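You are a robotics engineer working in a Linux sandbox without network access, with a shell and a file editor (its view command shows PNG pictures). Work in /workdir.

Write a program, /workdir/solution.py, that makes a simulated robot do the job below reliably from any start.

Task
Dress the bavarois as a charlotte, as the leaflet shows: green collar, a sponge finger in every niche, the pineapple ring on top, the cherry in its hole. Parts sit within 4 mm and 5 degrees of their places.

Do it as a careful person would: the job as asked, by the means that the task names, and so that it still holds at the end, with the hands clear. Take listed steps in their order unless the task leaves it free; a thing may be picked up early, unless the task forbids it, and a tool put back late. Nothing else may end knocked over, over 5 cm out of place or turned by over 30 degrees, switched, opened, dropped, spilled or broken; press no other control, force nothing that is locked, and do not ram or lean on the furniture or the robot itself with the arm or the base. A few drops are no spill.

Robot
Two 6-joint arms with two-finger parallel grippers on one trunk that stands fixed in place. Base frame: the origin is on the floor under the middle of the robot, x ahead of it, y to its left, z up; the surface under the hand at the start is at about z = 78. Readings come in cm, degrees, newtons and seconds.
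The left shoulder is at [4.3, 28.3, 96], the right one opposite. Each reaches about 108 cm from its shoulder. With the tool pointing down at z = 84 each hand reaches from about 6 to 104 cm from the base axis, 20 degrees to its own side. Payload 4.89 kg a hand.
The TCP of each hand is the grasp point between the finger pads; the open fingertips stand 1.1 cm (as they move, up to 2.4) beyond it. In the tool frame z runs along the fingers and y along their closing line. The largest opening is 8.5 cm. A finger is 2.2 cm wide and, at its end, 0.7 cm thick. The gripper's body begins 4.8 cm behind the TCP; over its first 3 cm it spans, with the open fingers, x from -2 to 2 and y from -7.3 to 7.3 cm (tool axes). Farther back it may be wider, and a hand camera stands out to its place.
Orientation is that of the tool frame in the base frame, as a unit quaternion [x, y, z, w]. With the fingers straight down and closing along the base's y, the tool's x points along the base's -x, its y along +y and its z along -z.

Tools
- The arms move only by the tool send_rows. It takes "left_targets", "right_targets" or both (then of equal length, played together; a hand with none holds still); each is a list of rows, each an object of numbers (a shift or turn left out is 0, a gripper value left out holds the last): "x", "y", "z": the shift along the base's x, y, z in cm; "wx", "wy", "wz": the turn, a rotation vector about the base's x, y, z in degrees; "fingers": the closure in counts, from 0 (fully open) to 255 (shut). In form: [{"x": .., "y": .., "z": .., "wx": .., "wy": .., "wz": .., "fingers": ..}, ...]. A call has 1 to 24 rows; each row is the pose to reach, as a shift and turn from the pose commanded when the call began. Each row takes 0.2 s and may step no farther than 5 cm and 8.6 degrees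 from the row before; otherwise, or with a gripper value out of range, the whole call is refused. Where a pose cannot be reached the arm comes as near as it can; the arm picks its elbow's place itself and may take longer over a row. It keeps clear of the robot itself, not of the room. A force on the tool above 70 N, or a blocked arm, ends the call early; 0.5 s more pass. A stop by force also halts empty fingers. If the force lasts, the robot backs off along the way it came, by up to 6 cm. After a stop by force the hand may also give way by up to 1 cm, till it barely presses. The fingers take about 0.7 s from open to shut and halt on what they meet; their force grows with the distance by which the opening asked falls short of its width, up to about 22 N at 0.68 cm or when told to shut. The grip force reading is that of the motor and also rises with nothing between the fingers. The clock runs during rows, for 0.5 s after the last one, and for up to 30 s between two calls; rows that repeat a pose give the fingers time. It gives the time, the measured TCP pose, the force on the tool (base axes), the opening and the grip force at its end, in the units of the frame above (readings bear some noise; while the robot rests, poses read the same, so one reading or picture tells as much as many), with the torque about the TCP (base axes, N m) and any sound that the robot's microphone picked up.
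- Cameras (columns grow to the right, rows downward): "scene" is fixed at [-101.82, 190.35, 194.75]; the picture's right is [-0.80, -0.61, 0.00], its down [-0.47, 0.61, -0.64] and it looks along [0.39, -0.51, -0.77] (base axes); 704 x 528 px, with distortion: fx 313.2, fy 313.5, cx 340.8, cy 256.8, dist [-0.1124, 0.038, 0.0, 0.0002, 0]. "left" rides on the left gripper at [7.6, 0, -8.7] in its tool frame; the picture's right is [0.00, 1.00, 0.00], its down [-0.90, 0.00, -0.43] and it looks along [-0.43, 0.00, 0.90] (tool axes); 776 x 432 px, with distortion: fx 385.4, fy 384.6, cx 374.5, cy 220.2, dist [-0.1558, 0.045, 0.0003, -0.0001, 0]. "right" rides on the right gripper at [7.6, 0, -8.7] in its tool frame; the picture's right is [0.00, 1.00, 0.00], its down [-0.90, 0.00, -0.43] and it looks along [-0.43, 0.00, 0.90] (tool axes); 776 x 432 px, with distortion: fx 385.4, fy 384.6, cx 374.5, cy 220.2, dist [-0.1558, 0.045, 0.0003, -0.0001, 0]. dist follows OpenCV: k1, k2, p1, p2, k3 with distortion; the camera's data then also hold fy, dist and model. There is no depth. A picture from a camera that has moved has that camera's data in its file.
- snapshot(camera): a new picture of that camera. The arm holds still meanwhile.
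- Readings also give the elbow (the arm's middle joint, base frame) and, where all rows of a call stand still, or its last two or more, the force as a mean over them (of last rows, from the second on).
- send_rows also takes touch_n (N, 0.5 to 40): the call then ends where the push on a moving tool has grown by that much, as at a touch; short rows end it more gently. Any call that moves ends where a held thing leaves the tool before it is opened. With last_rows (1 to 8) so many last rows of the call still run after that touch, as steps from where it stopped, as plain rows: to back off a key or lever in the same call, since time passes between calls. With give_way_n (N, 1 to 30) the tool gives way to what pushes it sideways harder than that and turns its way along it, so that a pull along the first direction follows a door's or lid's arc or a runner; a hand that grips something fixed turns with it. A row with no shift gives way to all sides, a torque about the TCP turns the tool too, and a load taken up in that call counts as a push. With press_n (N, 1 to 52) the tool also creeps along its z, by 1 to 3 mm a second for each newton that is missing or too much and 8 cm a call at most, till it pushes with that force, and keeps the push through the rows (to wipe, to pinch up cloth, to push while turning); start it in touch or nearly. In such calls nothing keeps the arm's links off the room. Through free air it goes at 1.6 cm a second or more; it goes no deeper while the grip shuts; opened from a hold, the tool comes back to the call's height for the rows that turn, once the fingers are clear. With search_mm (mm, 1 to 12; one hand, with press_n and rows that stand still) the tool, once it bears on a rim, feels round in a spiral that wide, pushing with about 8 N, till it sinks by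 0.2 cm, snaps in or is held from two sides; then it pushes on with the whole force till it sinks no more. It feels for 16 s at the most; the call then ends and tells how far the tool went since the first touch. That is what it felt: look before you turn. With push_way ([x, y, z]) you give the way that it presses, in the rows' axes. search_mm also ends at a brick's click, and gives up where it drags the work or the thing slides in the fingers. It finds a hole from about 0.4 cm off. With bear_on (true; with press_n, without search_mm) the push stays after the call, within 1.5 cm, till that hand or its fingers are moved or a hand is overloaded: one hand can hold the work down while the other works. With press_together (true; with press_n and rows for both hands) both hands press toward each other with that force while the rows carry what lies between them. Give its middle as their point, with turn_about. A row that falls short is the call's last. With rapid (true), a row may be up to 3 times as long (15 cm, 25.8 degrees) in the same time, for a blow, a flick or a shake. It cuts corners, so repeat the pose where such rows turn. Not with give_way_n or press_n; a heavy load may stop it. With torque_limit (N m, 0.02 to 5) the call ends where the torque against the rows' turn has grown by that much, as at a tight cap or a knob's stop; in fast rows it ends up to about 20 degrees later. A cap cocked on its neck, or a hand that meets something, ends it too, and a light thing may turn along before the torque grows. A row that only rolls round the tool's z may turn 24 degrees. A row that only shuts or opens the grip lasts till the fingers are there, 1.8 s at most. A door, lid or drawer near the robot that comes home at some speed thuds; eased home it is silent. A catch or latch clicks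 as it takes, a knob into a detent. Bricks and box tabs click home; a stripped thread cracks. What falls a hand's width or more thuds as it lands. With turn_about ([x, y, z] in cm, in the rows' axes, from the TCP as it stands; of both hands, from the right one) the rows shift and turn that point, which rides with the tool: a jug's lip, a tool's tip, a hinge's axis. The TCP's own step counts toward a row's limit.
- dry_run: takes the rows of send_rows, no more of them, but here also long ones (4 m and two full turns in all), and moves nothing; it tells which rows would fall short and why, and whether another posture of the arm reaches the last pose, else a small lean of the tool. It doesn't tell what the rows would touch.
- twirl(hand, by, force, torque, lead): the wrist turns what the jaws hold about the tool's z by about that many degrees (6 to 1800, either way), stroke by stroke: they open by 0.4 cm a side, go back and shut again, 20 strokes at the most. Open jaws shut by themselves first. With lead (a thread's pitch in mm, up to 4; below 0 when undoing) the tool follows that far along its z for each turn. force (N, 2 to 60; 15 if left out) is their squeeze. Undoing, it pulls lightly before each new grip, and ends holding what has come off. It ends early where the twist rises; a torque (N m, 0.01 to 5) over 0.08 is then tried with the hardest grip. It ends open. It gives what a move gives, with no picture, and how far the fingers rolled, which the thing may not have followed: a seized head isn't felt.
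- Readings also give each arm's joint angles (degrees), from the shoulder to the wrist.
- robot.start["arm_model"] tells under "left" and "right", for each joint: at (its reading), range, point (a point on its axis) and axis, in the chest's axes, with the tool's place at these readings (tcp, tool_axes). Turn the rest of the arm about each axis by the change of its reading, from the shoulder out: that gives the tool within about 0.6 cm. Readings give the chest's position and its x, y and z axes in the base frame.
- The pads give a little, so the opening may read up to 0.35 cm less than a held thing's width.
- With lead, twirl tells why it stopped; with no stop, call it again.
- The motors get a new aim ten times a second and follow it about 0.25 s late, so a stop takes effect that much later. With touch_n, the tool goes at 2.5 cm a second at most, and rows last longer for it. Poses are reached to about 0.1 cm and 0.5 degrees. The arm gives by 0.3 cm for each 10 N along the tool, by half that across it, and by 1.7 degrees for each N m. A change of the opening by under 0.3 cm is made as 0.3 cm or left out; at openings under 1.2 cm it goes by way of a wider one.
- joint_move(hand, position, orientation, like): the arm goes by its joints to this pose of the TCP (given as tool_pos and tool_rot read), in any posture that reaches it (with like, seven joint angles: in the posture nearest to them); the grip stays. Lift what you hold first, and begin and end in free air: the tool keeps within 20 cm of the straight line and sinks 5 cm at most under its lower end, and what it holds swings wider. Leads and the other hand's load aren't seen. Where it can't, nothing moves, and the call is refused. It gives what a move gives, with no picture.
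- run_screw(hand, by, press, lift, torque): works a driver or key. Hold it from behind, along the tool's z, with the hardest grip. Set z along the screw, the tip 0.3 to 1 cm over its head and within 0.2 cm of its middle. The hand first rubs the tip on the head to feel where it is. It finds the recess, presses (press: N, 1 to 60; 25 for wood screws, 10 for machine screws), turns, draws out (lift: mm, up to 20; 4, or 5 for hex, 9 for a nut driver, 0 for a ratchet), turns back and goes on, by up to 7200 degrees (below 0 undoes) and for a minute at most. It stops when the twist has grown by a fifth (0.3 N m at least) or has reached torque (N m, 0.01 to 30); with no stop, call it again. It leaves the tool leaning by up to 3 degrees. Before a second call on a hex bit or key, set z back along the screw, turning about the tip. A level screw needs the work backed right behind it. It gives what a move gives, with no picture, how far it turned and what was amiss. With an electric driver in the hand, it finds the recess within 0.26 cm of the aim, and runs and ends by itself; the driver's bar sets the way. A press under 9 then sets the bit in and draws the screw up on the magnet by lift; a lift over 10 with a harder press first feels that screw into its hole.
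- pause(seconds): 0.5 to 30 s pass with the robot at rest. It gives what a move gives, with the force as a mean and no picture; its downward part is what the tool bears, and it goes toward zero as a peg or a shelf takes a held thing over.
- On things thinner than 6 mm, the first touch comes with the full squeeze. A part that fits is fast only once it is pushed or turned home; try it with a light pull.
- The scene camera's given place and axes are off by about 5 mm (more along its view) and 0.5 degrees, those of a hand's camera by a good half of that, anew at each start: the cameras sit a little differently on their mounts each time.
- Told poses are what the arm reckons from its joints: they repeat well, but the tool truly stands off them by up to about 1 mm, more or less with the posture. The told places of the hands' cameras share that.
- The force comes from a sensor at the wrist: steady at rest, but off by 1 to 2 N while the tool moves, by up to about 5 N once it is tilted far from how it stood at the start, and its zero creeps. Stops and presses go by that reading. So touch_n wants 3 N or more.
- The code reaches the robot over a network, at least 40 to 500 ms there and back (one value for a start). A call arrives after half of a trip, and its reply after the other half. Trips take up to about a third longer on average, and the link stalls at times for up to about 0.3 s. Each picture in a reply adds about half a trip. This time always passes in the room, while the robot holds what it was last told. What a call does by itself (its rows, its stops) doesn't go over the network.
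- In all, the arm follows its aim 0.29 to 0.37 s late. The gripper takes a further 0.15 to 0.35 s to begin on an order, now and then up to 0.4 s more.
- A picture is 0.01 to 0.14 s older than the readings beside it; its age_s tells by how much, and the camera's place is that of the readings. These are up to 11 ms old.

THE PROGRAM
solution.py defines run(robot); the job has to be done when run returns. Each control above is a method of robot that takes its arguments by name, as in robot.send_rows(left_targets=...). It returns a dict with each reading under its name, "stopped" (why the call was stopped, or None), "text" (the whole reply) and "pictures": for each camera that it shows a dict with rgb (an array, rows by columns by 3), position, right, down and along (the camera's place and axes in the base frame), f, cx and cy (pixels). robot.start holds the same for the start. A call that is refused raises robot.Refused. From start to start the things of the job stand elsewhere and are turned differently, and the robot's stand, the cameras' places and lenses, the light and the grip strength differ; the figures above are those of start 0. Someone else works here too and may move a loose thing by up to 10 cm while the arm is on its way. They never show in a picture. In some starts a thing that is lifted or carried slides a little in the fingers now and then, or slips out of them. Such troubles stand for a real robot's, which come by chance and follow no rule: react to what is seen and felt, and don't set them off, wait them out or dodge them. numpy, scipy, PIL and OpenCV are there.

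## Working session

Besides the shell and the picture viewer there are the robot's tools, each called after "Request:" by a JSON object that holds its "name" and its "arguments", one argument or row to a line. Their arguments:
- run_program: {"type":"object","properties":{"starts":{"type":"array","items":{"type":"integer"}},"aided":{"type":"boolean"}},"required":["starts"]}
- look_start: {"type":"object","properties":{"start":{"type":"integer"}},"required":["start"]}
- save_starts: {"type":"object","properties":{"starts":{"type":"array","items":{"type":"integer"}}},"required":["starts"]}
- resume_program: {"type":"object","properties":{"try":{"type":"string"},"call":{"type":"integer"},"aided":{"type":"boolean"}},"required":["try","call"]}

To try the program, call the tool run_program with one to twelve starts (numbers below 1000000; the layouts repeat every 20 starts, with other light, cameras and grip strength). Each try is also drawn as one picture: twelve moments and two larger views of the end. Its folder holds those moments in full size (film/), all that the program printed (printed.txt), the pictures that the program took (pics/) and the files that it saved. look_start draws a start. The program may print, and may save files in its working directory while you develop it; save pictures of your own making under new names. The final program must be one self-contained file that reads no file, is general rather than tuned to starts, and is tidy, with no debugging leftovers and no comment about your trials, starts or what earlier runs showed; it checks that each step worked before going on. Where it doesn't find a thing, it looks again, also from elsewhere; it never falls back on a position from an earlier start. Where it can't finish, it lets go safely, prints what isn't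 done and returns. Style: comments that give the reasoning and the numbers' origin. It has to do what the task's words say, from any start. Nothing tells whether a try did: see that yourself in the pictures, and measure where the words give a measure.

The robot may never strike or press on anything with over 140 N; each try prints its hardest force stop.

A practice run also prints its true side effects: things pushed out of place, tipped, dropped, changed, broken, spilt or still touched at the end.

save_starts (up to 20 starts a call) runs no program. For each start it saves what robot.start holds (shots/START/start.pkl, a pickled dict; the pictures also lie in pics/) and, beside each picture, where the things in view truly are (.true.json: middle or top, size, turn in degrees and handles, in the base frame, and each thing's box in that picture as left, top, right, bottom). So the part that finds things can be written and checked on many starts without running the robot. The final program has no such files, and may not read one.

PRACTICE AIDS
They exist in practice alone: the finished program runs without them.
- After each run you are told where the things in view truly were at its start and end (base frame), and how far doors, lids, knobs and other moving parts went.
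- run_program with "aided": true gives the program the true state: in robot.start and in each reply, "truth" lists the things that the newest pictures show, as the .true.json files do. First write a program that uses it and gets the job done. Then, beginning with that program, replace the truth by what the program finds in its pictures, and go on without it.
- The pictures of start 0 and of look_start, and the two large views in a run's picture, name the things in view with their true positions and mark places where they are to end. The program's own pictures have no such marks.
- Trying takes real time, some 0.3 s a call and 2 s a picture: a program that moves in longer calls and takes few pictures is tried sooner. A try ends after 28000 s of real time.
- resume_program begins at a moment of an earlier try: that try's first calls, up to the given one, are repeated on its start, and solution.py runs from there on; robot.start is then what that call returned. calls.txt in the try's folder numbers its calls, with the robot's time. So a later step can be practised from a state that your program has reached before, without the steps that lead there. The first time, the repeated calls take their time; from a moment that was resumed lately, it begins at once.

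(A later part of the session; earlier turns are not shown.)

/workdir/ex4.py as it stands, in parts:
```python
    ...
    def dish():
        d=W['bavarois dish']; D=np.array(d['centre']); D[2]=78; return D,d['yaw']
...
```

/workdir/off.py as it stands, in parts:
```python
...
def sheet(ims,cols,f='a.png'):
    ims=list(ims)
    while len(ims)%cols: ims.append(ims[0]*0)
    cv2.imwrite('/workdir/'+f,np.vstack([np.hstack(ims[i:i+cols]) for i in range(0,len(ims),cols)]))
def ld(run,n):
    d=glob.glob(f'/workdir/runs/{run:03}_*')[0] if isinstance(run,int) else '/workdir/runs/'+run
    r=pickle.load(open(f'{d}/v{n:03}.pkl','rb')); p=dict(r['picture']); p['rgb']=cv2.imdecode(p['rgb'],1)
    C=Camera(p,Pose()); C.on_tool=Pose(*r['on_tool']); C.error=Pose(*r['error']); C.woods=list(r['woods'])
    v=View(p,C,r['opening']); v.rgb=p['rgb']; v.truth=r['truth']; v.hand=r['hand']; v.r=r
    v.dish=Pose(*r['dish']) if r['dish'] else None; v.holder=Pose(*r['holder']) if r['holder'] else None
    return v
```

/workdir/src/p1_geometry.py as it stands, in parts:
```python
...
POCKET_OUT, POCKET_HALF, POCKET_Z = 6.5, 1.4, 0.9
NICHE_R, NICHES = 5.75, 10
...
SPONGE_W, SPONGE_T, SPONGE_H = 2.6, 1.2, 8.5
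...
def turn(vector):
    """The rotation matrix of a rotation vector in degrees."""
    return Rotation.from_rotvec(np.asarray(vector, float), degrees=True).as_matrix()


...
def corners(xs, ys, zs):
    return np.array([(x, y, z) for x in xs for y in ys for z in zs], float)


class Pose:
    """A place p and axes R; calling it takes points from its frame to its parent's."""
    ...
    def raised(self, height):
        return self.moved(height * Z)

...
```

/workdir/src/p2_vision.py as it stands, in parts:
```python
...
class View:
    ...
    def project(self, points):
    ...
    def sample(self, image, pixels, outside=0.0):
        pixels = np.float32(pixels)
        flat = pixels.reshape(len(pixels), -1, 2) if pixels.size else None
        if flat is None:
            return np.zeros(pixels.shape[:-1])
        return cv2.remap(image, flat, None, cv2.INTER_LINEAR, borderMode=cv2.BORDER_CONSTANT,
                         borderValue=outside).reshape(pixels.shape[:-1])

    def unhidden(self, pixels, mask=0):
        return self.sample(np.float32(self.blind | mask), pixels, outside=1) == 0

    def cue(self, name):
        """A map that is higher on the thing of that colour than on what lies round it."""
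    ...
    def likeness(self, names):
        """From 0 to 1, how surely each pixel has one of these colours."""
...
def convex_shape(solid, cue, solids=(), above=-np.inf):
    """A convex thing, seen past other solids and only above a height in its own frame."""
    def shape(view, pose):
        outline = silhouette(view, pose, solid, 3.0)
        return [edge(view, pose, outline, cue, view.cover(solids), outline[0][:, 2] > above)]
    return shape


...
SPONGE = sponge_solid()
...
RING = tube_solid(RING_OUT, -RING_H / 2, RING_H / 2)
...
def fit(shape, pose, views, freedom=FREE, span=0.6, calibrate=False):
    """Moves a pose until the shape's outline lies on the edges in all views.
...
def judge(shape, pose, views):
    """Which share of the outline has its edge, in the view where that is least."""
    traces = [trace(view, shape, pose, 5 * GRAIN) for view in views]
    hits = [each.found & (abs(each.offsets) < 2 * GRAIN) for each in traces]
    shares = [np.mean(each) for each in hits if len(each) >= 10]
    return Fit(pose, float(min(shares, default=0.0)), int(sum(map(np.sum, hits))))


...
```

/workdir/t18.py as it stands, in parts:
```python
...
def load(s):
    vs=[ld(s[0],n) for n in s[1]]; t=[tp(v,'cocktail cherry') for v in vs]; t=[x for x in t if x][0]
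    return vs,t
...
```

View /workdir/a.png

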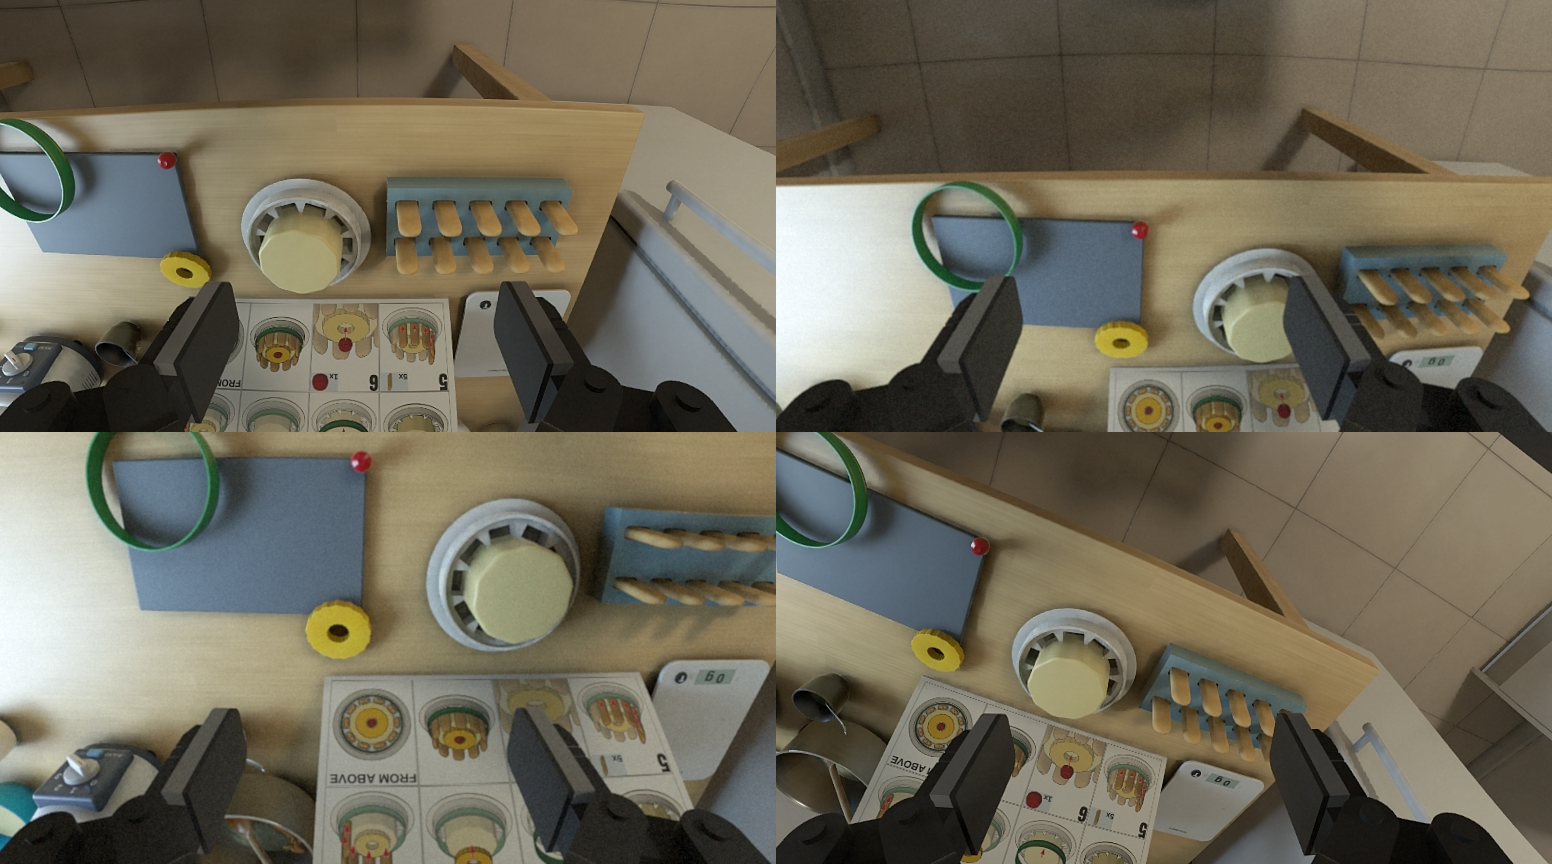

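```bash
cd /workdir && grep -h "call right" runs/014_start79/log.txt | tail -4 | cut -c1-250; grep -h -A12 "measure cherry" runs/014_start79/log.txt | head -8 | cut -c1-200; python - <<'E'
exec(open('/workdir/off.py').read())
v=ld('014_start79',79); print(v.tool.p,v.tool.axis)
v=ld('014_start76',3); print([t for t in v.truth if t['name']in('garnish board','biscuit holder')])
st=pickle.load(open('shots/19/start.pkl','rb')); m=st['arm_model']['right']; print({k:m[k] for k in m})
E
grep -h "niche" runs/014_start73/log.txt | tail -10 | cut -c1-120; grep -h "review" runs/014_*/log.txt | cut -c1-140 | awk '{print $4,$(NF-12),$(NF-11),$(NF-10),$(NF-9),$(NF-8),$(NF-7),$(NF-6),$(NF-5),$(NF-4)}' | head -30
```

```text
 133.0    call right 10 None [60.25, -12.43, 84.37] w 0.23 f 30.6 F [0.8, -0.2, 1.0] stopped in row 9 (right hand): the force on the tool changed by as much as  
 171.2    call right 1 37 [43.73, -17.94, 80.51] w 7.37 f 0.8 F [0.4, 0.4, 0.6]  
 174.1    call right 1 38 [43.79, -17.87, 80.53] w 7.29 f 1.3 F [0.4, 0.4, 0.6]  
 176.8    call right 1 39 [43.8, -17.86, 80.53] w 7.25 f 2.0 F [0.5, 0.0, 0.8]  
 573.1 #78 measure cherry fit([ 41.2  -31.55  79.09] yaw -0.6 tilt 3.4 sup 0.80 n 92)  [err [-0.1  -0.05  0.09] yaw 70.0 tilt 0]
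 585.3 #79 setback cherry the right hand did not get to [ 41. -32.  83.] 
 633.4 #87 measure cherry fit([ 41.21 -31.57  79.12] yaw 0.4 tilt 1.4 sup 0.82 n 93)  [err [-0.09 -0.07  0.12] yaw 70.0 tilt 0]
 645.6 #88 setback cherry the right hand did not get to [ 41. -32.  83.] 
 693.8 #96 measure cherry fit([ 41.22 -31.56  79.09] yaw -0.9 tilt 4.0 sup 0.80 n 92)  [err [-0.08 -0.06  0.09] yaw 70.0 tilt 0]
 706.0 #97 setback cherry the right hand did not get to [ 41. -32.  83.] 
 754.5 #105 measure cherry fit([ 41.22 -31.55  79.1 ] yaw 0.3 tilt 1.8 sup 0.80 n 91)  [err [-0.08 -0.05  0.1 ] yaw 70.0 tilt 0]
 766.7 #106 setback cherry the right hand did not get to [ 41. -32.  83.] 
[ 40.89 -31.21  83.35] [ 0.32 -0.38 -0.87]
[{'name': 'garnish board', 'centre': [67.5, -27.7, 78.5], 'size': [27.0, 17.0, 1.0], 'yaw': -84.0, 'tilt': 0, 'foot_top_z': [78.0, 79.0]}]
{'at': [10.54, 9.57, 0.0, 83.94, 93.59, 89.98, 10.52], 'range': [[-170.0, 170.0], [-95.0, 112.0], [0.0, 0.0], [2.0, 164.0], [-66.0, 273.0], [-170.0, 170.0], [-175.0, 175.0]], 'point': [[6.0, -42.0, 0.0], [3.47, -28.43, 0.0], [3.47, -28.43, 0.0], [12.82, -40.02, 41.91], [51.29, -32.86, 39.51], [48.96, -20.37, 39.51], [58.81, -18.54, 29.52]], 'axis': [[0.0, 0.0, 1.0], [-0.183, 0.9831, 0.0], [0.0, 0.0, 0.0], [-0.183, 0.9831, 0.0], [0.183, -0.9831, 0.0], [-0.9831, -0.183, -0.0015], [0.0014, 0.0006, -1.0]], 'slides': [False, False, False, False, False, False, False], 'tcp': [58.83, -18.53, 15.32], 'tool_axes': [[-1.0, -0.0005, -0.0014], [-0.0005, 1.0, 0.0006], [0.0014, 0.0006, -1.0]]}
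 754.0 #94 niche 0 fit([ 66.48 -16.19  83.17] yaw 4.3 tilt 3.3 sup 0.35 n 74) P([-0.07  0.05  0.01] ax [0.01 0.06 1.  ])
 754.0 #94 niche 1 fit([ 69.85 -14.85  83.08] yaw 41.2 tilt 1.8 sup 0.70 n 87) P([ 0.02 -0.01 -0.07] ax [0.03 0.   1.  ]
 754.0 #94 niche 2 fit([ 71.7  -11.77  83.05] yaw 76.6 tilt 1.6 sup 0.41 n 70) P([ 0.05 -0.03 -0.1 ] ax [ 0.02 -0.02  1.
 754.0 #94 niche 3 fit([71.42 -8.36 83.16] yaw 112.8 tilt 1.5 sup 0.69 n 89) P([-0.11 -0.03  0.01] ax [ 0.   -0.03  1.  
 754.0 #94 niche 4 fit([69.08 -5.65 83.27] yaw 148.2 tilt 0.5 sup 0.69 n 76) P([-0.07  0.03  0.11] ax [0.01 0.   1.  ]) 
 754.0 #94 niche 5 fit([65.61 -4.74 83.38] yaw -175.3 tilt 0.7 sup 0.48 n 69) P([-0.04 -0.04  0.22] ax [-0.01  0.    1. 
 754.0 #94 niche 6 fit([62.37 -6.1  83.09] yaw -139.6 tilt 3.2 sup 0.53 n 56) P([-0.1  -0.   -0.06] ax [-0.05 -0.03  1. 
 754.0 #94 niche 7 fit([60.37 -9.17 83.18] yaw -102.1 tilt 0.6 sup 0.13 n 54) P([-0.02 -0.1   0.03] ax [-0.01  0.    1. 
 754.0 #94 niche 8 fit([ 60.73 -12.64  83.19] yaw -66.0 tilt 0.9 sup 0.52 n 63) P([-0.11  0.01  0.04] ax [-0.01  0.01  1
 754.0 #94 niche 9 fit([ 63.07 -15.44  83.06] yaw -31.7 tilt 1.4 sup 0.71 n 76) P([-0.01 -0.02 -0.1 ] ax [-0.02  0.02  1
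collar 0.0 sup 0.76 n 62) [err [-0.05 -0.03 -0.01]
pineapple 0.0 sup 0.59 n 135) [err [-0.08 -0.07 0.01]
collar sup 0.81 n 61) [err [-0.04 0.16 0. ]
pineapple 0.0 sup 0.63 n 137) [err [-0.07 0.15 0.02]
collar sup 0.91 n 68) [err [ 0.08 -0.01 0.02]
pineapple sup 0.60 n 134) [err [ 0.17 -0.02 0.03]
collar 0.0 sup 0.85 n 65) [err [-0.13 -0.07 -0.04]
pineapple 0.0 sup 0.59 n 144) [err [-0.12 -0.03 -0.03]
collar sup 0.92 n 77) [err [-0.03 0.04 0. ]
pineapple 0.0 sup 0.55 n 140) [err [-0.07 0.02 0.02]
collar 0.0 sup 0.54 n 56) [err [0.08 0.12 0.04]
pineapple 0.0 sup 0.69 n 151) [err [0.1 0.17 0.06]
collar sup 0.88 n 68) [err [ 0.01 -0. -0.01]
pineapple sup 0.61 n 143) [err [-0.04 0. 0. ]
collar sup 0.70 n 55) [err [ 0.11 0.07 -0.06]
pineapple sup 0.55 n 138) [err [ 0.11 0.12 -0.05]
collar sup 0.88 n 69) [err [ 0.08 -0.05 -0.01]
pineapple sup 0.61 n 147) [err [ 0.05 -0.1 0.01]
collar sup 0.88 n 72) [err [ 0.08 0.01 -0.03]
pineapple sup 0.58 n 140) [err [ 0.07 0.01 -0.02]
collar 0.0 sup 0.83 n 69) [err [-0.06 0.03 -0.03]
pineapple 0.0 sup 0.71 n 160) [err [-0.02 -0.01 -0.01]
```

```bash
cd /workdir && cat > t30.py <<'E'
exec(open('off.py').read())
import re
def niche(dish,k): return dish@Pose(R=turn(36*k*Z))@Pose((NICHE_R,0,POCKET_Z+SPONGE_H/2),turn(90*Z))
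def col(v,P):
    px=v.project(P(corners((-0.6,0,0.6),(0,),(2.5,3,3.5)))); ok=v.unhidden(px)
    return np.mean(v.sample(v.likeness(['sponge']),px)[ok]) if ok.any() else np.nan
def sup(vs,k,filled):
    d=vs[-1].dish; sh=convex_shape(SPONGE,'sponge',[d.raised(7.5)(RING)]+[niche(d,j)(SPONGE) for j in filled if j!=k],0)
    f=fit(sh,niche(d,k),vs,(0.1,0.1,0.1,2,2,1),0.5); return [judge(sh,f.pose,[v]).support for v in vs]
A=[];B=[];C=[]
for d in sorted(glob.glob('runs/014_*')):
    run=os.path.basename(d); L=[l for l in open(d+'/log.txt') if ' niche ' in l]
    if len(L)<20: continue
    for l in L[:10]:
        n=int(re.search(r'#(\d+)',l).group(1)); k=int(l.split()[3]); v=ld(run,n)
        A.append((sup([v],k,range(k))[0],col(v,niche(v.dish,k))))
    n=int(re.search(r'#(\d+)',L[-1]).group(1)); vs=[ld(run,m) for m in (n-2,n-1,n)]
    for k in range(10): s=sup(vs,k,range(10)); B.append((min(s),np.mean(s),np.nanmin([col(v,niche(vs[-1].dish,k)) for v in vs]),np.nanmean([col(v,niche(vs[-1].dish,k)) for v in vs])))
    l=[l for l in open(d+'/log.txt') if 'inspect pineapple' in l][-1]; n=int(re.search(r'#(\d+)',l).group(1)); vs=[ld(run,m) for m in (n-1,n)]
    for k in range(10): s=sup(vs,k,[]); C.append((min(s),np.mean(s),np.nanmin([col(v,niche(vs[-1].dish,k)) for v in vs]),np.nanmean([col(v,niche(vs[-1].dish,k)) for v in vs])))
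for n,M in (('placed',A),('review',B),('empty',C)): print(n); print(np.nanpercentile(M,[0,5,50,95,100],axis=0).T, np.isnan(M).sum())
E
python t30.py 2>&1 | grep -v Warn
```

```text
placed
[[0.36 0.44 0.64 0.82 0.91]
 [0.09 0.21 0.77 0.98 1.  ]] 0
review
[[0.07 0.31 0.64 0.84 0.94]
 [0.5  0.61 0.77 0.9  0.96]
 [0.   0.02 0.59 0.96 1.  ]
 [0.24 0.34 0.77 0.99 1.  ]] 0
empty
[[0.   0.   0.11 0.39 0.51]
 [0.03 0.04 0.29 0.47 0.57]
 [0.   0.   0.   0.   0.16]
 [0.   0.   0.   0.15 0.39]] 0
```

```bash
cd /workdir && cat > t31.py <<'E'
exec(open('t30.py').read().split("A=[]")[0])
def ab(v,P):
    px=v.project(P(corners((-0.6,0,0.6),(0,),(2.5,3,3.5)))); return np.median(v.sample(v.a,px)),np.median(v.sample(v.b,px)),np.median(v.sample(v.cue('sponge'),px)),v.unhidden(px).mean()
A=[];B=[];C=[];E=[];ims=[]
for d in sorted(glob.glob('runs/014_*')):
    run=os.path.basename(d); L=[l for l in open(d+'/log.txt') if ' niche ' in l]
    if len(L)<20: continue
    for l in L[:10]:
        n=int(re.search(r'#(\d+)',l).group(1)); k=int(l.split()[3]); v=ld(run,n); A.append(ab(v,niche(v.dish,k)))
        if k<8: E.append(ab(v,niche(v.dish,k+1)))
        if A[-1][2]<-0.165 and len(ims)<3: ims.append(v.rgb[:,:,::-1])
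    n=int(re.search(r'#(\d+)',L[-1]).group(1)); vs=[ld(run,m) for m in (n-2,n-1,n)]
    for k in range(10): B+=[ab(v,niche(vs[-1].dish,k)) for v in vs]
    if '73' in run: last=vs[0].rgb[:,:,::-1]
    l=[l for l in open(d+'/log.txt') if 'inspect pineapple' in l][-1]; n=int(re.search(r'#(\d+)',l).group(1)); vs=[ld(run,m) for m in (n-1,n)]
    for k in range(10): C+=[ab(v,niche(vs[-1].dish,k)) for v in vs]
for n,M in (('placed',A),('next',E),('review',B),('empty',C)): print(n); print(np.nanpercentile(M,[0,5,50,95,100],axis=0).T)
sheet(ims+[last],2)
E
python t31.py 2>&1 | grep -v Warn
```

```text
placed
[[ 0.15  0.2   0.24  0.3   0.31]
 [ 0.34  0.37  0.42  0.46  0.48]
 [-0.23 -0.18 -0.12 -0.06 -0.05]
 [ 1.    1.    1.    1.    1.  ]]
next
[[-0.51 -0.47  0.01  0.08  0.1 ]
 [ 0.22  0.24  0.32  0.56  0.61]
 [-0.82 -0.78 -0.39 -0.3  -0.24]
 [ 0.22  0.44  1.    1.    1.  ]]
review
[[ 0.12  0.18  0.25  0.34  0.38]
 [ 0.31  0.37  0.41  0.5   0.53]
 [-0.26 -0.19 -0.12 -0.05 -0.04]
 [ 1.    1.    1.    1.    1.  ]]
empty
[[-0.53 -0.4   0.06  0.19  0.24]
 [ 0.08  0.15  0.32  0.49  0.68]
 [-0.84 -0.7  -0.35 -0.2  -0.11]
 [ 1.    1.    1.    1.    1.  ]]
```

View /workdir/a.png

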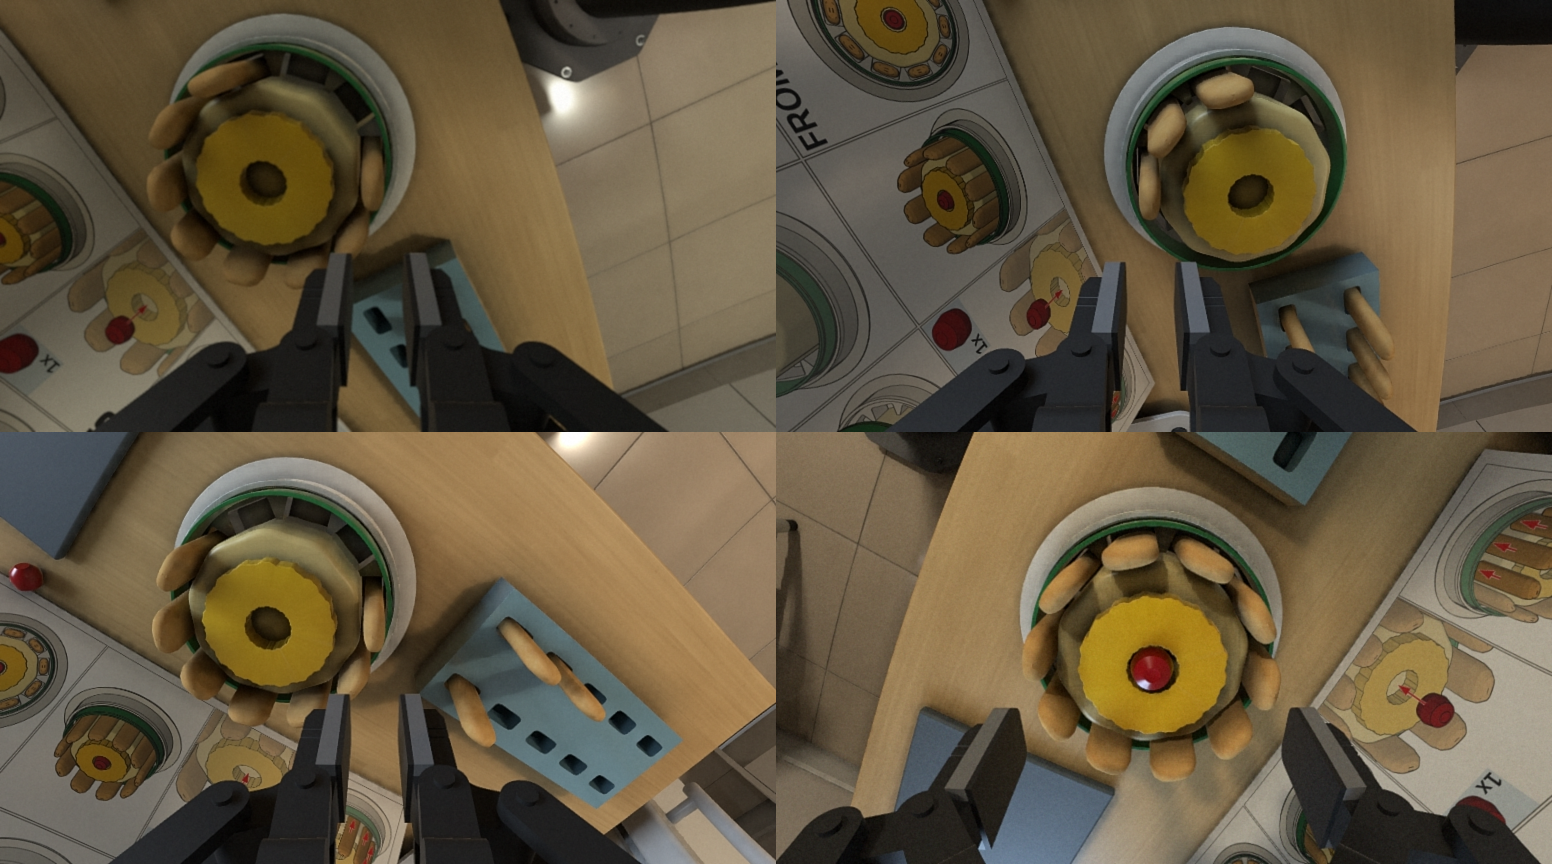

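```bash
cd /workdir && wc -l src/*.py && cat mk.sh && cat src/p1_geometry.py
```

```text
  135 src/p1_geometry.py
  393 src/p2_vision.py
   72 src/p3_find.py
  120 src/p4_hand.py
  649 src/p5_job.py
 1369 total
#!/bin/bash
# mk.sh [extra.py]: development build; mk.sh final: the plain program
cd /workdir
if [ "$1" = final ]; then cat src/p[1-9]_*.py > solution.py; else cat src/p[1-9]_*.py $1 devtail.py > solution.py; fi
python -m py_compile solution.py && wc -l solution.py
"""Dress a bavarois as a charlotte.

The steps follow the leaflet: collar, pineapple ring, ten sponge fingers, cherry.
Things are found by colour in the hand cameras' pictures and then measured by
fitting their outlines to the edges seen there.  Lengths are in cm, angles in
degrees, forces in N, and places in the base frame unless said otherwise.
"""
from collections import namedtuple

import cv2
import numpy as np
from scipy.spatial.transform import Rotation

# ----------------------------------------------------------------------------
# The kit, as measured in the hand cameras' pictures.  Heights count from a
# thing's foot for dish and holder, and from its middle for the parts.
# ----------------------------------------------------------------------------
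TABLE_Z = 78.0                  # as the robot's description gives it; refined by the dish
PLATE_R, PLATE_Z = 8.95, 0.9
WALL_R, WALL_Z = 7.6, 3.4       # the low wall that takes the collar
LEDGE_Z = 2.8                   # the collar's seat; the niches' pockets open in it
POCKET_OUT, POCKET_HALF, POCKET_Z = 6.5, 1.4, 0.9
NICHE_R, NICHES = 5.75, 10
CREAM_R, CREAM_EDGE_Z, CREAM_Z = 5.02, 6.67, 6.9   # the bavarois: flats, outline, top
COLLAR_IN, COLLAR_OUT, COLLAR_H = 6.8, 7.05, 2.2
RING_IN, RING_OUT, RING_H = 1.22, 3.68, 1.2
SPONGE_W, SPONGE_T, SPONGE_H = 2.6, 1.2, 8.5
SPONGE_DOME = 1.4               # a sponge finger's top is round, its foot cut flat
# Radius and height of the cherry's profile, from its flat foot to its cap.
CHERRY_PROFILE = ((0.5, -1.0), (0.95, -0.6), (1.1, 0.0), (0.9, 0.7), (0.35, 1.0))
BOARD_Z = 1.0
HOLDER_SIZE = (23.2, 10.4, 3.0)
SLOT_Z = 0.8
SLOTS = [(4.6 * i, 2.8 * j) for i in range(-2, 3) for j in (-1, 1)]

X, Y, Z = np.eye(3)


# ----------------------------------------------------------------------------
# Geometry
# ----------------------------------------------------------------------------
def turn(vector):
    """The rotation matrix of a rotation vector in degrees."""
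    return Rotation.from_rotvec(np.asarray(vector, float), degrees=True).as_matrix()


def turn_of(matrix):
    return Rotation.from_matrix(matrix).as_rotvec(degrees=True)


def unit(vector):
    return vector / (np.linalg.norm(vector, axis=-1, keepdims=True) + 1e-12)


def wrap(angle, period=360.0):
    return (angle + period / 2) % period - period / 2


def bearing(vector):
    return float(np.degrees(np.arctan2(vector[1], vector[0])))


def swing(source, target):
    """The shortest turn that takes one direction to another."""
    axis = np.cross(source, target)
    angle = np.degrees(np.arctan2(np.linalg.norm(axis), np.dot(source, target)))
    return turn(angle * unit(axis if axis.any() else np.cross(source, [0.6, 0.8, 0.0])))


def circle(radius, z, count):
    angle = np.linspace(0, 2 * np.pi, count, endpoint=False)
    return np.c_[radius * np.cos(angle), radius * np.sin(angle), np.full(count, z)]


def corners(xs, ys, zs):
    return np.array([(x, y, z) for x in xs for y in ys for z in zs], float)


class Pose:
    """A place p and axes R; calling it takes points from its frame to its parent's."""

    def __init__(self, p=(0, 0, 0), R=np.eye(3)):
        self.p, self.R = np.array(p, float), np.array(R, float)

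    def __call__(self, points):
        return np.asarray(points, float) @ self.R.T + self.p

    def __matmul__(self, other):
        return Pose(self(other.p), self.R @ other.R)

    def inverse(self):
        return Pose(-self.p @ self.R, self.R.T)

    def moved(self, shift, rotation=(0, 0, 0)):
        """Shifted and turned about its own origin, both in the parent's axes."""
        return Pose(self.p + shift, turn(rotation) @ self.R)

    def raised(self, height):
        return self.moved(height * Z)

    @property
    def axis(self):
        return self.R[:, 2]

    @property
    def tilt(self):
        return float(np.degrees(np.arccos(np.clip(self.R[2, 2], -1, 1))))

    @property
    def yaw(self):
        return bearing(self.R[:, 0])


def pointing_down(yaw=0.0, pitch=0.0):
    """Tool axes.  At yaw 0 the jaws close along y and the camera is on the robot's
    side; a positive pitch swings the fingers away from the camera's side."""
    return turn(yaw * Z) @ turn(-pitch * Y) @ turn(180 * Y)


def fingertip(opening):
    """How far the fingertips stand beyond the TCP: they swing on 5.75 cm links,
    from 1.1 cm when open to 2.45 cm when nearly shut."""
    return np.sqrt(5.75 ** 2 - (opening / 2 - 0.56) ** 2) - 3.3


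def jaw_solids(opening):
    """Convex solids in the tool frame that hold the jaws and their links."""
    half, tip = opening / 2, fingertip(opening)
    pad = np.vstack([corners((-1.1, 1.1), (half, half + 0.7), (tip,)),
                     corners((-1.1, 1.1), (half, half + 1.4), (tip - 1.2, tip - 3.6))])
    links = np.vstack([corners((-1.4, 1.4), (half, half + 2.9), (tip - 3.6, tip - 5.0)),
                       corners((-2.0, 2.0), (0.5, min(half + 5.4, 7.3)), (-5.5,))])
    return [solid * (1, side, 1) for solid in (pad, links) for side in (1, -1)]
```

```bash
cd /workdir && cat src/p2_vision.py
```

```text
# ----------------------------------------------------------------------------
# Pictures
# ----------------------------------------------------------------------------
# Colours are told by a = (R - G) / mean and b = (G - B) / mean, which shadows
# leave alone.  The table's wood serves as the grey card and is brought to WOOD.
WOOD = np.array([1.22, 1.06, 0.72])
TABLE_PATCH = corners(range(56, 80), range(-35, 25), (TABLE_Z,))    # well clear of the floor
HUES = {"wood": (0.16, 0.34), "grey": (0.01, 0.09), "cream": (0.05, 0.35),
        "slate": (-0.15, -0.05), "teal": (-0.27, 0.03), "sponge": (0.30, 0.52)}


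def camera_pose(picture):
    axes = np.array([picture["right"], picture["down"], picture["along"]], float).T
    return Pose(picture["position"], Rotation.from_matrix(axes).as_matrix())


class Camera:
    """What is known of one hand's camera."""

    def __init__(self, picture, tool):
        self.on_tool = tool.inverse() @ camera_pose(picture)   # as told
        self.error = Pose()                                    # of that, found on the dish
        self.woods = []

    def gains(self, pixels):
        """White balance, from the wood among these pixels and those of earlier pictures."""
        r, g, b = np.log(pixels + 2).T
        wood = pixels[(abs(r - g - 0.16) < 0.13) & (abs(g - b - 0.45) < 0.2) & (pixels[:, 0] < 245)]
        if len(wood) > 100:
            self.woods.append(np.median(wood / wood.mean(1, keepdims=True), 0))
        return WOOD / np.median(self.woods, 0) if self.woods else np.ones(3)


class View:
    """One picture, with where it was taken from and its colour maps."""

    def __init__(self, picture, camera, opening):
        self.camera = camera
        self.told = camera_pose(picture)
        self.tool = self.told @ camera.on_tool.inverse()
        self.focal = np.array([picture["f"], picture.get("fy", picture["f"])])
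        self.centre = np.array([picture["cx"], picture["cy"]])
        self.dist = picture.get("dist", np.zeros(5))
        rgb = cv2.GaussianBlur(np.float32(picture["rgb"]), (0, 0), 0.8)
        self.size = rgb.shape[:2]
        self.blind = self.cover([self.tool(solid) for solid in jaw_solids(opening)], 5)
        table = self.project(TABLE_PATCH)
        columns, rows = np.int32(table[self.unhidden(table)]).T
        rgb = rgb * np.float32(camera.gains(rgb[rows, columns])) + 3.0   # 3 tames the grain
        mean = rgb.mean(2)
        self.a = (rgb[..., 0] - rgb[..., 1]) / mean
        self.b = (rgb[..., 1] - rgb[..., 2]) / mean
        self.light = np.log(mean)
        self.cues = {}

    @property
    def eye(self):
        return self.told @ self.camera.error

    def project(self, points):
        q = self.eye.inverse()(points)
        x, y = np.moveaxis(q[..., :2] / np.maximum(q[..., 2:], 0.5), -1, 0)
        k1, k2, p1, p2, k3 = self.dist
        rr = np.minimum(x * x + y * y, 3.0)      # the lens model means nothing farther out
        gain = 1 + rr * (k1 + rr * (k2 + rr * k3))
        return self.centre + self.focal * np.stack(
            [x * gain + 2 * p1 * x * y + p2 * (rr + 2 * x * x),
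             y * gain + 2 * p2 * x * y + p1 * (rr + 2 * y * y)], -1)

    def cover(self, solids, margin=2):
        """The mask of the pixels that these convex solids hide."""
        mask = np.zeros(self.size, np.uint8)
        for solid in solids:
            hull = cv2.convexHull(np.int32(np.round(self.project(solid))))
            cv2.fillConvexPoly(mask, hull, 1)
        return cv2.dilate(mask, np.ones((2 * margin + 1,) * 2, np.uint8))

    def sample(self, image, pixels, outside=0.0):
        pixels = np.float32(pixels)
        flat = pixels.reshape(len(pixels), -1, 2) if pixels.size else None
        if flat is None:
            return np.zeros(pixels.shape[:-1])
        return cv2.remap(image, flat, None, cv2.INTER_LINEAR, borderMode=cv2.BORDER_CONSTANT,
                         borderValue=outside).reshape(pixels.shape[:-1])

    def unhidden(self, pixels, mask=0):
        return self.sample(np.float32(self.blind | mask), pixels, outside=1) == 0

    def cue(self, name):
        """A map that is higher on the thing of that colour than on what lies round it."""
        if name not in self.cues:
            a, b = self.a, self.b
            if name in HUES:
                value = -np.hypot(a - HUES[name][0], b - HUES[name][1])
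            else:
                value = {"green": lambda: np.minimum(-a, b),
                         "yellow": lambda: np.minimum(a + b, b),
                         "lit yellow": lambda: self.cue("yellow") + 0.4 * self.light,
                         "red": lambda: np.minimum(a, a + b) - np.maximum(b, 0),
                         "pale": lambda: 0.3 * self.light + self.cue("cream"),
                         "cool": lambda: -a - b,
                         "dark": lambda: -0.4 * self.light}[name]()
            self.cues[name] = np.float32(value)
        return self.cues[name]

    def likeness(self, names):
        """From 0 to 1, how surely each pixel has one of these colours."""
        ramps = {"green": (0.12, 0.3), "yellow": (0.5, 0.7), "red": (0.3, 0.6)}
        maps = []
        for name in names:
            low, high = ramps.get(name, (-0.19, -0.11))
            maps.append(np.clip((self.cue(name) - low) / (high - low), 0, 1))
        return np.max(maps, 0)


# ----------------------------------------------------------------------------
# Outlines.  A shape is a function of a view and a pose that gives its visible
# edges as a list of (points in its own frame, outward normals in the picture,
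# the cue that falls across them).
# ----------------------------------------------------------------------------
def silhouette(view, pose, solid, spacing=5.0):
    """Points every few pixels on the outline of a convex solid, and their normals."""
    pixels = view.project(pose(solid))
    order = cv2.convexHull(np.float32(pixels), returnPoints=False).ravel()
    order = np.r_[order, order[0]]
    run = np.r_[0, np.cumsum(np.linalg.norm(np.diff(pixels[order], axis=0), axis=1))]
    marks = np.linspace(0, run[-1], int(np.clip(run[-1] / spacing, 24, 240)), endpoint=False)
    points = np.stack([np.interp(marks, run, column) for column in solid[order].T], 1)
    pixels = view.project(pose(points))
    along = unit(np.roll(pixels, -1, 0) - np.roll(pixels, 1, 0))
    return points, np.c_[along[:, 1], -along[:, 0]]


def level_edge(view, pose, points, outward):
    """The picture's normals of an edge that is level in the shape's own frame."""
    pixels = view.project(pose(points))
    along = unit(view.project(pose(points + 0.05 * np.cross(Z, outward))) - pixels)
    normals = np.c_[along[:, 1], -along[:, 0]]
    side = np.sum(normals * (view.project(pose(points + 0.05 * outward)) - pixels), 1)
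    return points, normals * np.sign(side)[:, None]


def facing(view, pose, points, normals):
    """The cosine between a surface's normals and the way to the camera."""
    return np.sum(unit(pose.inverse()(view.eye.p) - points) * normals, -1)


def sight_radius(view, pose, points, z):
    """How far from the shape's axis the lines of sight to these points pass height z."""
    eye = pose.inverse()(view.eye.p)
    share = (z - points[:, 2:]) / (eye[2] - points[:, 2:])
    return np.linalg.norm((points + share * (eye - points))[:, :2], axis=1)


def edge(view, pose, outline, cue, hidden=0, keep=True):
    points, normals = outline
    keep = keep & view.unhidden(view.project(pose(points)), hidden)
    return points[keep], normals[keep], cue


def tube_solid(radius, low, high):
    return np.vstack([circle(radius, low, 60), circle(radius, high, 60)])


def tube_shape(inner, outer, height, cue, hole_cue, unclear=(0, 0), solids=()):
    """A flat ring.  Where its wall faces the camera by a cosine within the unclear range,
    the edge is left out."""
    def shape(view, pose):
        def clear(points, side):
            cosine = facing(view, pose, points, side * unit(points * (1, 1, 0)))
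            return (cosine <= unclear[0]) | (cosine > unclear[1])

        hidden = view.cover(solids)
        outline = silhouette(view, pose, tube_solid(outer, -height / 2, height / 2))
        edges = [edge(view, pose, outline, cue, hidden, clear(outline[0], 1))]
        for z in (height / 2, -height / 2):
            # The hole's outline is made of the parts of each rim that show through the other.
            rim = circle(inner, z, int(20 + 10 * inner))
            edges.append(edge(view, pose, level_edge(view, pose, rim, -unit(rim * (1, 1, 0))), hole_cue,
                              hidden, (sight_radius(view, pose, rim, -z) < inner) & clear(rim, -1)))
        return edges
    return shape


def collar_shape(seated_in=None, solids=()):
    """At a grazing angle the collar's gold stripe would pass for its edge.
    In the dish only its upper rim shows, where the wall faces away."""
    if seated_in is None:
        return tube_shape(COLLAR_IN, COLLAR_OUT, COLLAR_H, "green", "green", (-0.1, 0.4))
    return tube_shape(COLLAR_IN, COLLAR_OUT, COLLAR_H, "green", "green", (-0.1, 1),
                      [seated_in(CREAM), *solids])


def ring_shape(solids=()):
    return tube_shape(RING_IN, RING_OUT, RING_H, "yellow", "lit yellow", solids=solids)


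def convex_shape(solid, cue, solids=(), above=-np.inf):
    """A convex thing, seen past other solids and only above a height in its own frame."""
    def shape(view, pose):
        outline = silhouette(view, pose, solid, 3.0)
        return [edge(view, pose, outline, cue, view.cover(solids), outline[0][:, 2] > above)]
    return shape


def sponge_solid():
    """Its section lies between an ellipse and a box."""
    x, y, _ = circle(1, 0, 24).T
    section = np.c_[np.sign(x) * abs(x) ** 0.6 * SPONGE_W / 2,
                    np.sign(y) * abs(y) ** 0.6 * SPONGE_T / 2, np.ones(24)]
    dome = [section * (np.cos(t), np.cos(t), SPONGE_H / 2 - SPONGE_DOME * (1 - np.sin(t)))
            for t in np.linspace(0, 1.45, 7)]
    return np.vstack(dome + [section * (1, 1, -SPONGE_H / 2)])


SPONGE = sponge_solid()
CHERRY = np.vstack([circle(r, z, 32) for r, z in CHERRY_PROFILE])
BALL = np.vstack([circle(np.cos(t), np.sin(t), 32) for t in np.linspace(-1.5, 1.5, 17)])
RING = tube_solid(RING_OUT, -RING_H / 2, RING_H / 2)
CREAM = np.vstack([circle(CREAM_R / np.cos(np.pi / NICHES), z, NICHES) @ turn(180 / NICHES * Z)
                   for z in (LEDGE_Z, CREAM_Z)])


def round_the_dish(points, outward):
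    """An edge of the first niche, which lies along the dish's x, copied to all niches."""
    turns = [turn(360 / NICHES * k * Z).T for k in range(NICHES)]
    return (np.vstack([points @ each for each in turns]),
            np.vstack([np.tile(outward @ each, (len(points), 1)) for each in turns]))


def dish_shape(solids=()):
    """The plate's rim, the bavarois' flats and the pockets' mouths."""
    across, depth = np.linspace(-1.1, 1.1, 7), np.linspace(5.35, 6.25, 4)
    flats = round_the_dish(corners((CREAM_R,), across, (CREAM_EDGE_Z,)), X)
    mouths = [round_the_dish(corners((POCKET_OUT,), across, (LEDGE_Z,)), X)] + [
        round_the_dish(corners(depth, (side * POCKET_HALF,), (LEDGE_Z,)), side * Y)
        for side in (1, -1)]
    rim = circle(PLATE_R, PLATE_Z, 120)

    def shape(view, pose):
        hidden = view.cover(solids)
        below = hidden | view.cover([pose(CREAM)]) | cv2.dilate(
            np.uint8(view.likeness(["green"]) > 0.5), np.ones((5, 5), np.uint8))
        wall = view.cover([pose(tube_solid(WALL_R, PLATE_Z, WALL_Z))])
        edges = [edge(view, pose, level_edge(view, pose, rim, unit(rim * (1, 1, 0))), "cool",
                      below | wall),
                 edge(view, pose, level_edge(view, pose, *flats), "pale", hidden,
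                      facing(view, pose, *flats) < -0.02)]
        # A pocket's edge is sharp only where its own wall is out of sight below it.
        return edges + [edge(view, pose, level_edge(view, pose, *mouth), "dark", below,
                             (facing(view, pose, *mouth) > 0.03)
                             & (sight_radius(view, pose, mouth[0], WALL_Z) < 7.0))
                        for mouth in mouths]
    return shape


def holder_shape(solids=()):
    """The edges of the holder's top."""
    length, width, height = HOLDER_SIZE
    along = np.linspace(-0.47, 0.47, 40)
    sides = [(corners(along * length, (side * width / 2,), (height,)), side * Y) for side in (1, -1)]
    sides += [(corners((side * length / 2,), along * width, (height,)), side * X) for side in (1, -1)]

    def shape(view, pose):
        hidden = view.cover(solids)
        # Above a side face that shows, the top's edge has too little contrast.
        return [edge(view, pose, level_edge(view, pose, points, outward), "cool", hidden,
                     facing(view, pose, points, outward) < 0.02) for points, outward in sides]
    return shape


# ----------------------------------------------------------------------------
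# Measuring by outlines
# ----------------------------------------------------------------------------
Fit = namedtuple("Fit", "pose support count")
Trace = namedtuple("Trace", "points ways offsets found")
GRAIN = 0.06           # how far edges lie from an outline that fits: a pixel, or a scallop
# How far a fit may be expected to move a pose: x, y, z, and the turns about them.
FREE = (2, 2, 1, 10, 10, 10)
STANDING = (2, 2, 0.01, 0.01, 0.01, 10)
SHIFTING = (1, 1, 0.01, 0.01, 0.01, 0.01)


def trace(view, shape, pose, span):
    """Looks for the sharpest edge within span of each point of a shape's outline.
    Gives the points, the way out across the line of sight, and how far out the edges lie."""
    traces = []
    for points, normals, cue in shape(view, pose):
        points = pose(points)
        pixels = view.project(points)
        slopes = np.stack([np.sum(normals * (view.project(points + 0.01 * way) - pixels), 1)
                           for way in (X, Y, Z)], 1) / 0.01
        reach = max(2.5, span * view.focal[0] / np.linalg.norm(pose.p - view.eye.p))
        steps = np.arange(-reach - 1, reach + 1.01, 0.5)
        line = pixels[:, None] + normals[:, None] * steps[:, None]
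        beside = np.c_[normals[:, 1], -normals[:, 0]][:, None]
        profile = sum(view.sample(view.cue(cue), line + k * beside, np.nan) for k in (-1.2, 0, 1.2))
        fall = np.nan_to_num(profile[:, :-4] - profile[:, 4:]) / 3      # over two pixels
        best = np.argmax(fall, 1)
        inner = np.clip(best, 1, fall.shape[1] - 2)
        before, peak, after = (fall[np.arange(len(fall)), inner + k] for k in (-1, 0, 1))
        vertex = (before - after) / np.minimum(2 * (before + after - 2 * peak), -1e-6)
        offsets = steps[inner + 2] + 0.5 * np.clip(vertex, -1, 1)
        traces.append((points, unit(slopes), offsets / (np.linalg.norm(slopes, axis=1) + 1e-9),
                       (best == inner) & (peak > 0.035)))      # 0.035: above the grain
    return Trace(*(np.concatenate(part) for part in zip(*traces)))


def fit(shape, pose, views, freedom=FREE, span=0.6, calibrate=False):
    """Moves a pose until the shape's outline lies on the edges in all views.

    One more unknown takes up the blur that makes a thing look a little larger or
    smaller.  With calibrate, the error of the views' camera is found as well."""
    camera, guess = views[0].camera, pose
    # A camera's mount is off by about 3 mm and 0.3 degrees.
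    mount = (0.3, 0.3, 0.3, 0.4, 0.4, 0.4) if calibrate else (1e-5,) * 6
    spread = np.r_[freedom, mount, 0.008]
    for width in np.r_[span, np.geomspace(span, 0.18, 12 if calibrate else 6)]:
        rows, offsets = [], []
        for view in views:
            points, ways, offset, found = trace(view, shape, pose, width)
            eye = view.eye
            rows.append(np.c_[ways, np.radians(np.cross(points - pose.p, ways)),
                              -ways @ eye.R, -np.radians(np.cross(points - eye.p, ways)) @ eye.R,
                              np.ones(len(points))][found])
            offsets.append(offset[found])
        rows, offsets = np.vstack(rows) * spread, np.concatenate(offsets)
        so_far = np.r_[pose.p - guess.p, turn_of(pose.R @ guess.R.T), np.zeros(7)]
        if calibrate:
            so_far[6:12] = np.r_[camera.error.p, turn_of(camera.error.R)]
        step = np.zeros(13)
        for scale in np.geomspace(width, max(1.5 * GRAIN, width / 3), 6):
            weights = (1 / GRAIN / (1 + ((offsets - rows @ step) / scale) ** 2)) ** 2
            step = np.linalg.solve(rows.T * weights @ rows + np.eye(13),
                                   rows.T @ (weights * offsets) - so_far / spread)
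        step *= spread
        pose = pose.moved(step[:3], step[3:6])
        if calibrate:
            camera.error = camera.error @ Pose(step[6:9], turn(step[9:12]))
    return judge(shape, pose, views)


def judge(shape, pose, views):
    """Which share of the outline has its edge, in the view where that is least."""
    traces = [trace(view, shape, pose, 5 * GRAIN) for view in views]
    hits = [each.found & (abs(each.offsets) < 2 * GRAIN) for each in traces]
    shares = [np.mean(each) for each in hits if len(each) >= 10]
    return Fit(pose, float(min(shares, default=0.0)), int(sum(map(np.sum, hits))))


# ----------------------------------------------------------------------------
# Which way the cherry lies
# ----------------------------------------------------------------------------
# It rests on one of the faces of its profile, and so leans by one of these angles.
CHERRY_AXES = np.vstack([Z, -Z] + [circle(np.sin(tilt), np.cos(tilt), 72)
                                   for tilt in np.radians([42, 76, 104, 151])])
# Its outline is all but round, but its foot, its shoulder and the dimple in its cap
# each show as a crease.  Here they are for each of those axes.
CREASES = np.array([[circle(radius, z, 60) @ swing(Z, axis).T
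                     for radius, z in ((0.49, -1.0), (0.9, 0.7), (0.38, 0.97))]
                    for axis in CHERRY_AXES])


def edge_odds(view, ways):
    """For lines that run these ways, the log odds at each pixel that an edge follows them:
    how much steeper the picture is there than 3 pixels to either side.  Mere shading gives 0."""
    image = np.dstack([view.light, 0.5 * view.a])
    y, x = np.mgrid[-9:10, -9:10]
    for way in np.radians(ways):
        along, across = x * np.cos(way) + y * np.sin(way), y * np.cos(way) - x * np.sin(way)
        narrow, wide = (np.exp(-((across / width) ** 2 + (along / 2) ** 2) / 2) for width in (0.8, 3))
        steepness = np.sum(cv2.filter2D(image, -1, across * narrow) ** 2, 2) + 1e-4
        yield np.log(0.5 + 0.5 * steepness / cv2.filter2D(steepness, -1, wide / wide.sum()))


def cherry_axis(views, middle):
    """The way in which the cherry's cap points: the axis whose creases the views bear out best."""
    scores = 0
    for view in views:
        centre = fit(convex_shape(BALL, "red"), Pose(middle), [view], SHIFTING, 0.3).pose.p
        pixels = view.project(centre + CREASES)
        along = np.roll(pixels, -1, 2) - np.roll(pixels, 1, 2)
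        # The rim mirrors the table, so only creases within 60 degrees of the middle count.
        weights = np.linalg.norm(along, axis=3) * (unit(CREASES) @ unit(view.eye.p - centre) > 0.5)
        odds = np.array(list(edge_odds(view, range(0, 180, 15))))
        ways = np.int32(np.round(np.degrees(np.arctan2(along[..., 1], along[..., 0])) / 15)) % 12
        columns, rows = np.clip(np.int32(np.round(pixels)), 3, np.flip(view.size) - 4).transpose(3, 0, 1, 2)
        # For the same reason the middle is known only to 3 pixels.
        scores += np.max([np.sum(weights * odds[ways, rows + j, columns + i], (1, 2))
                          for i in range(-3, 4) for j in range(-3, 4)], 0)
    return CHERRY_AXES[np.argmax(scores)]
```

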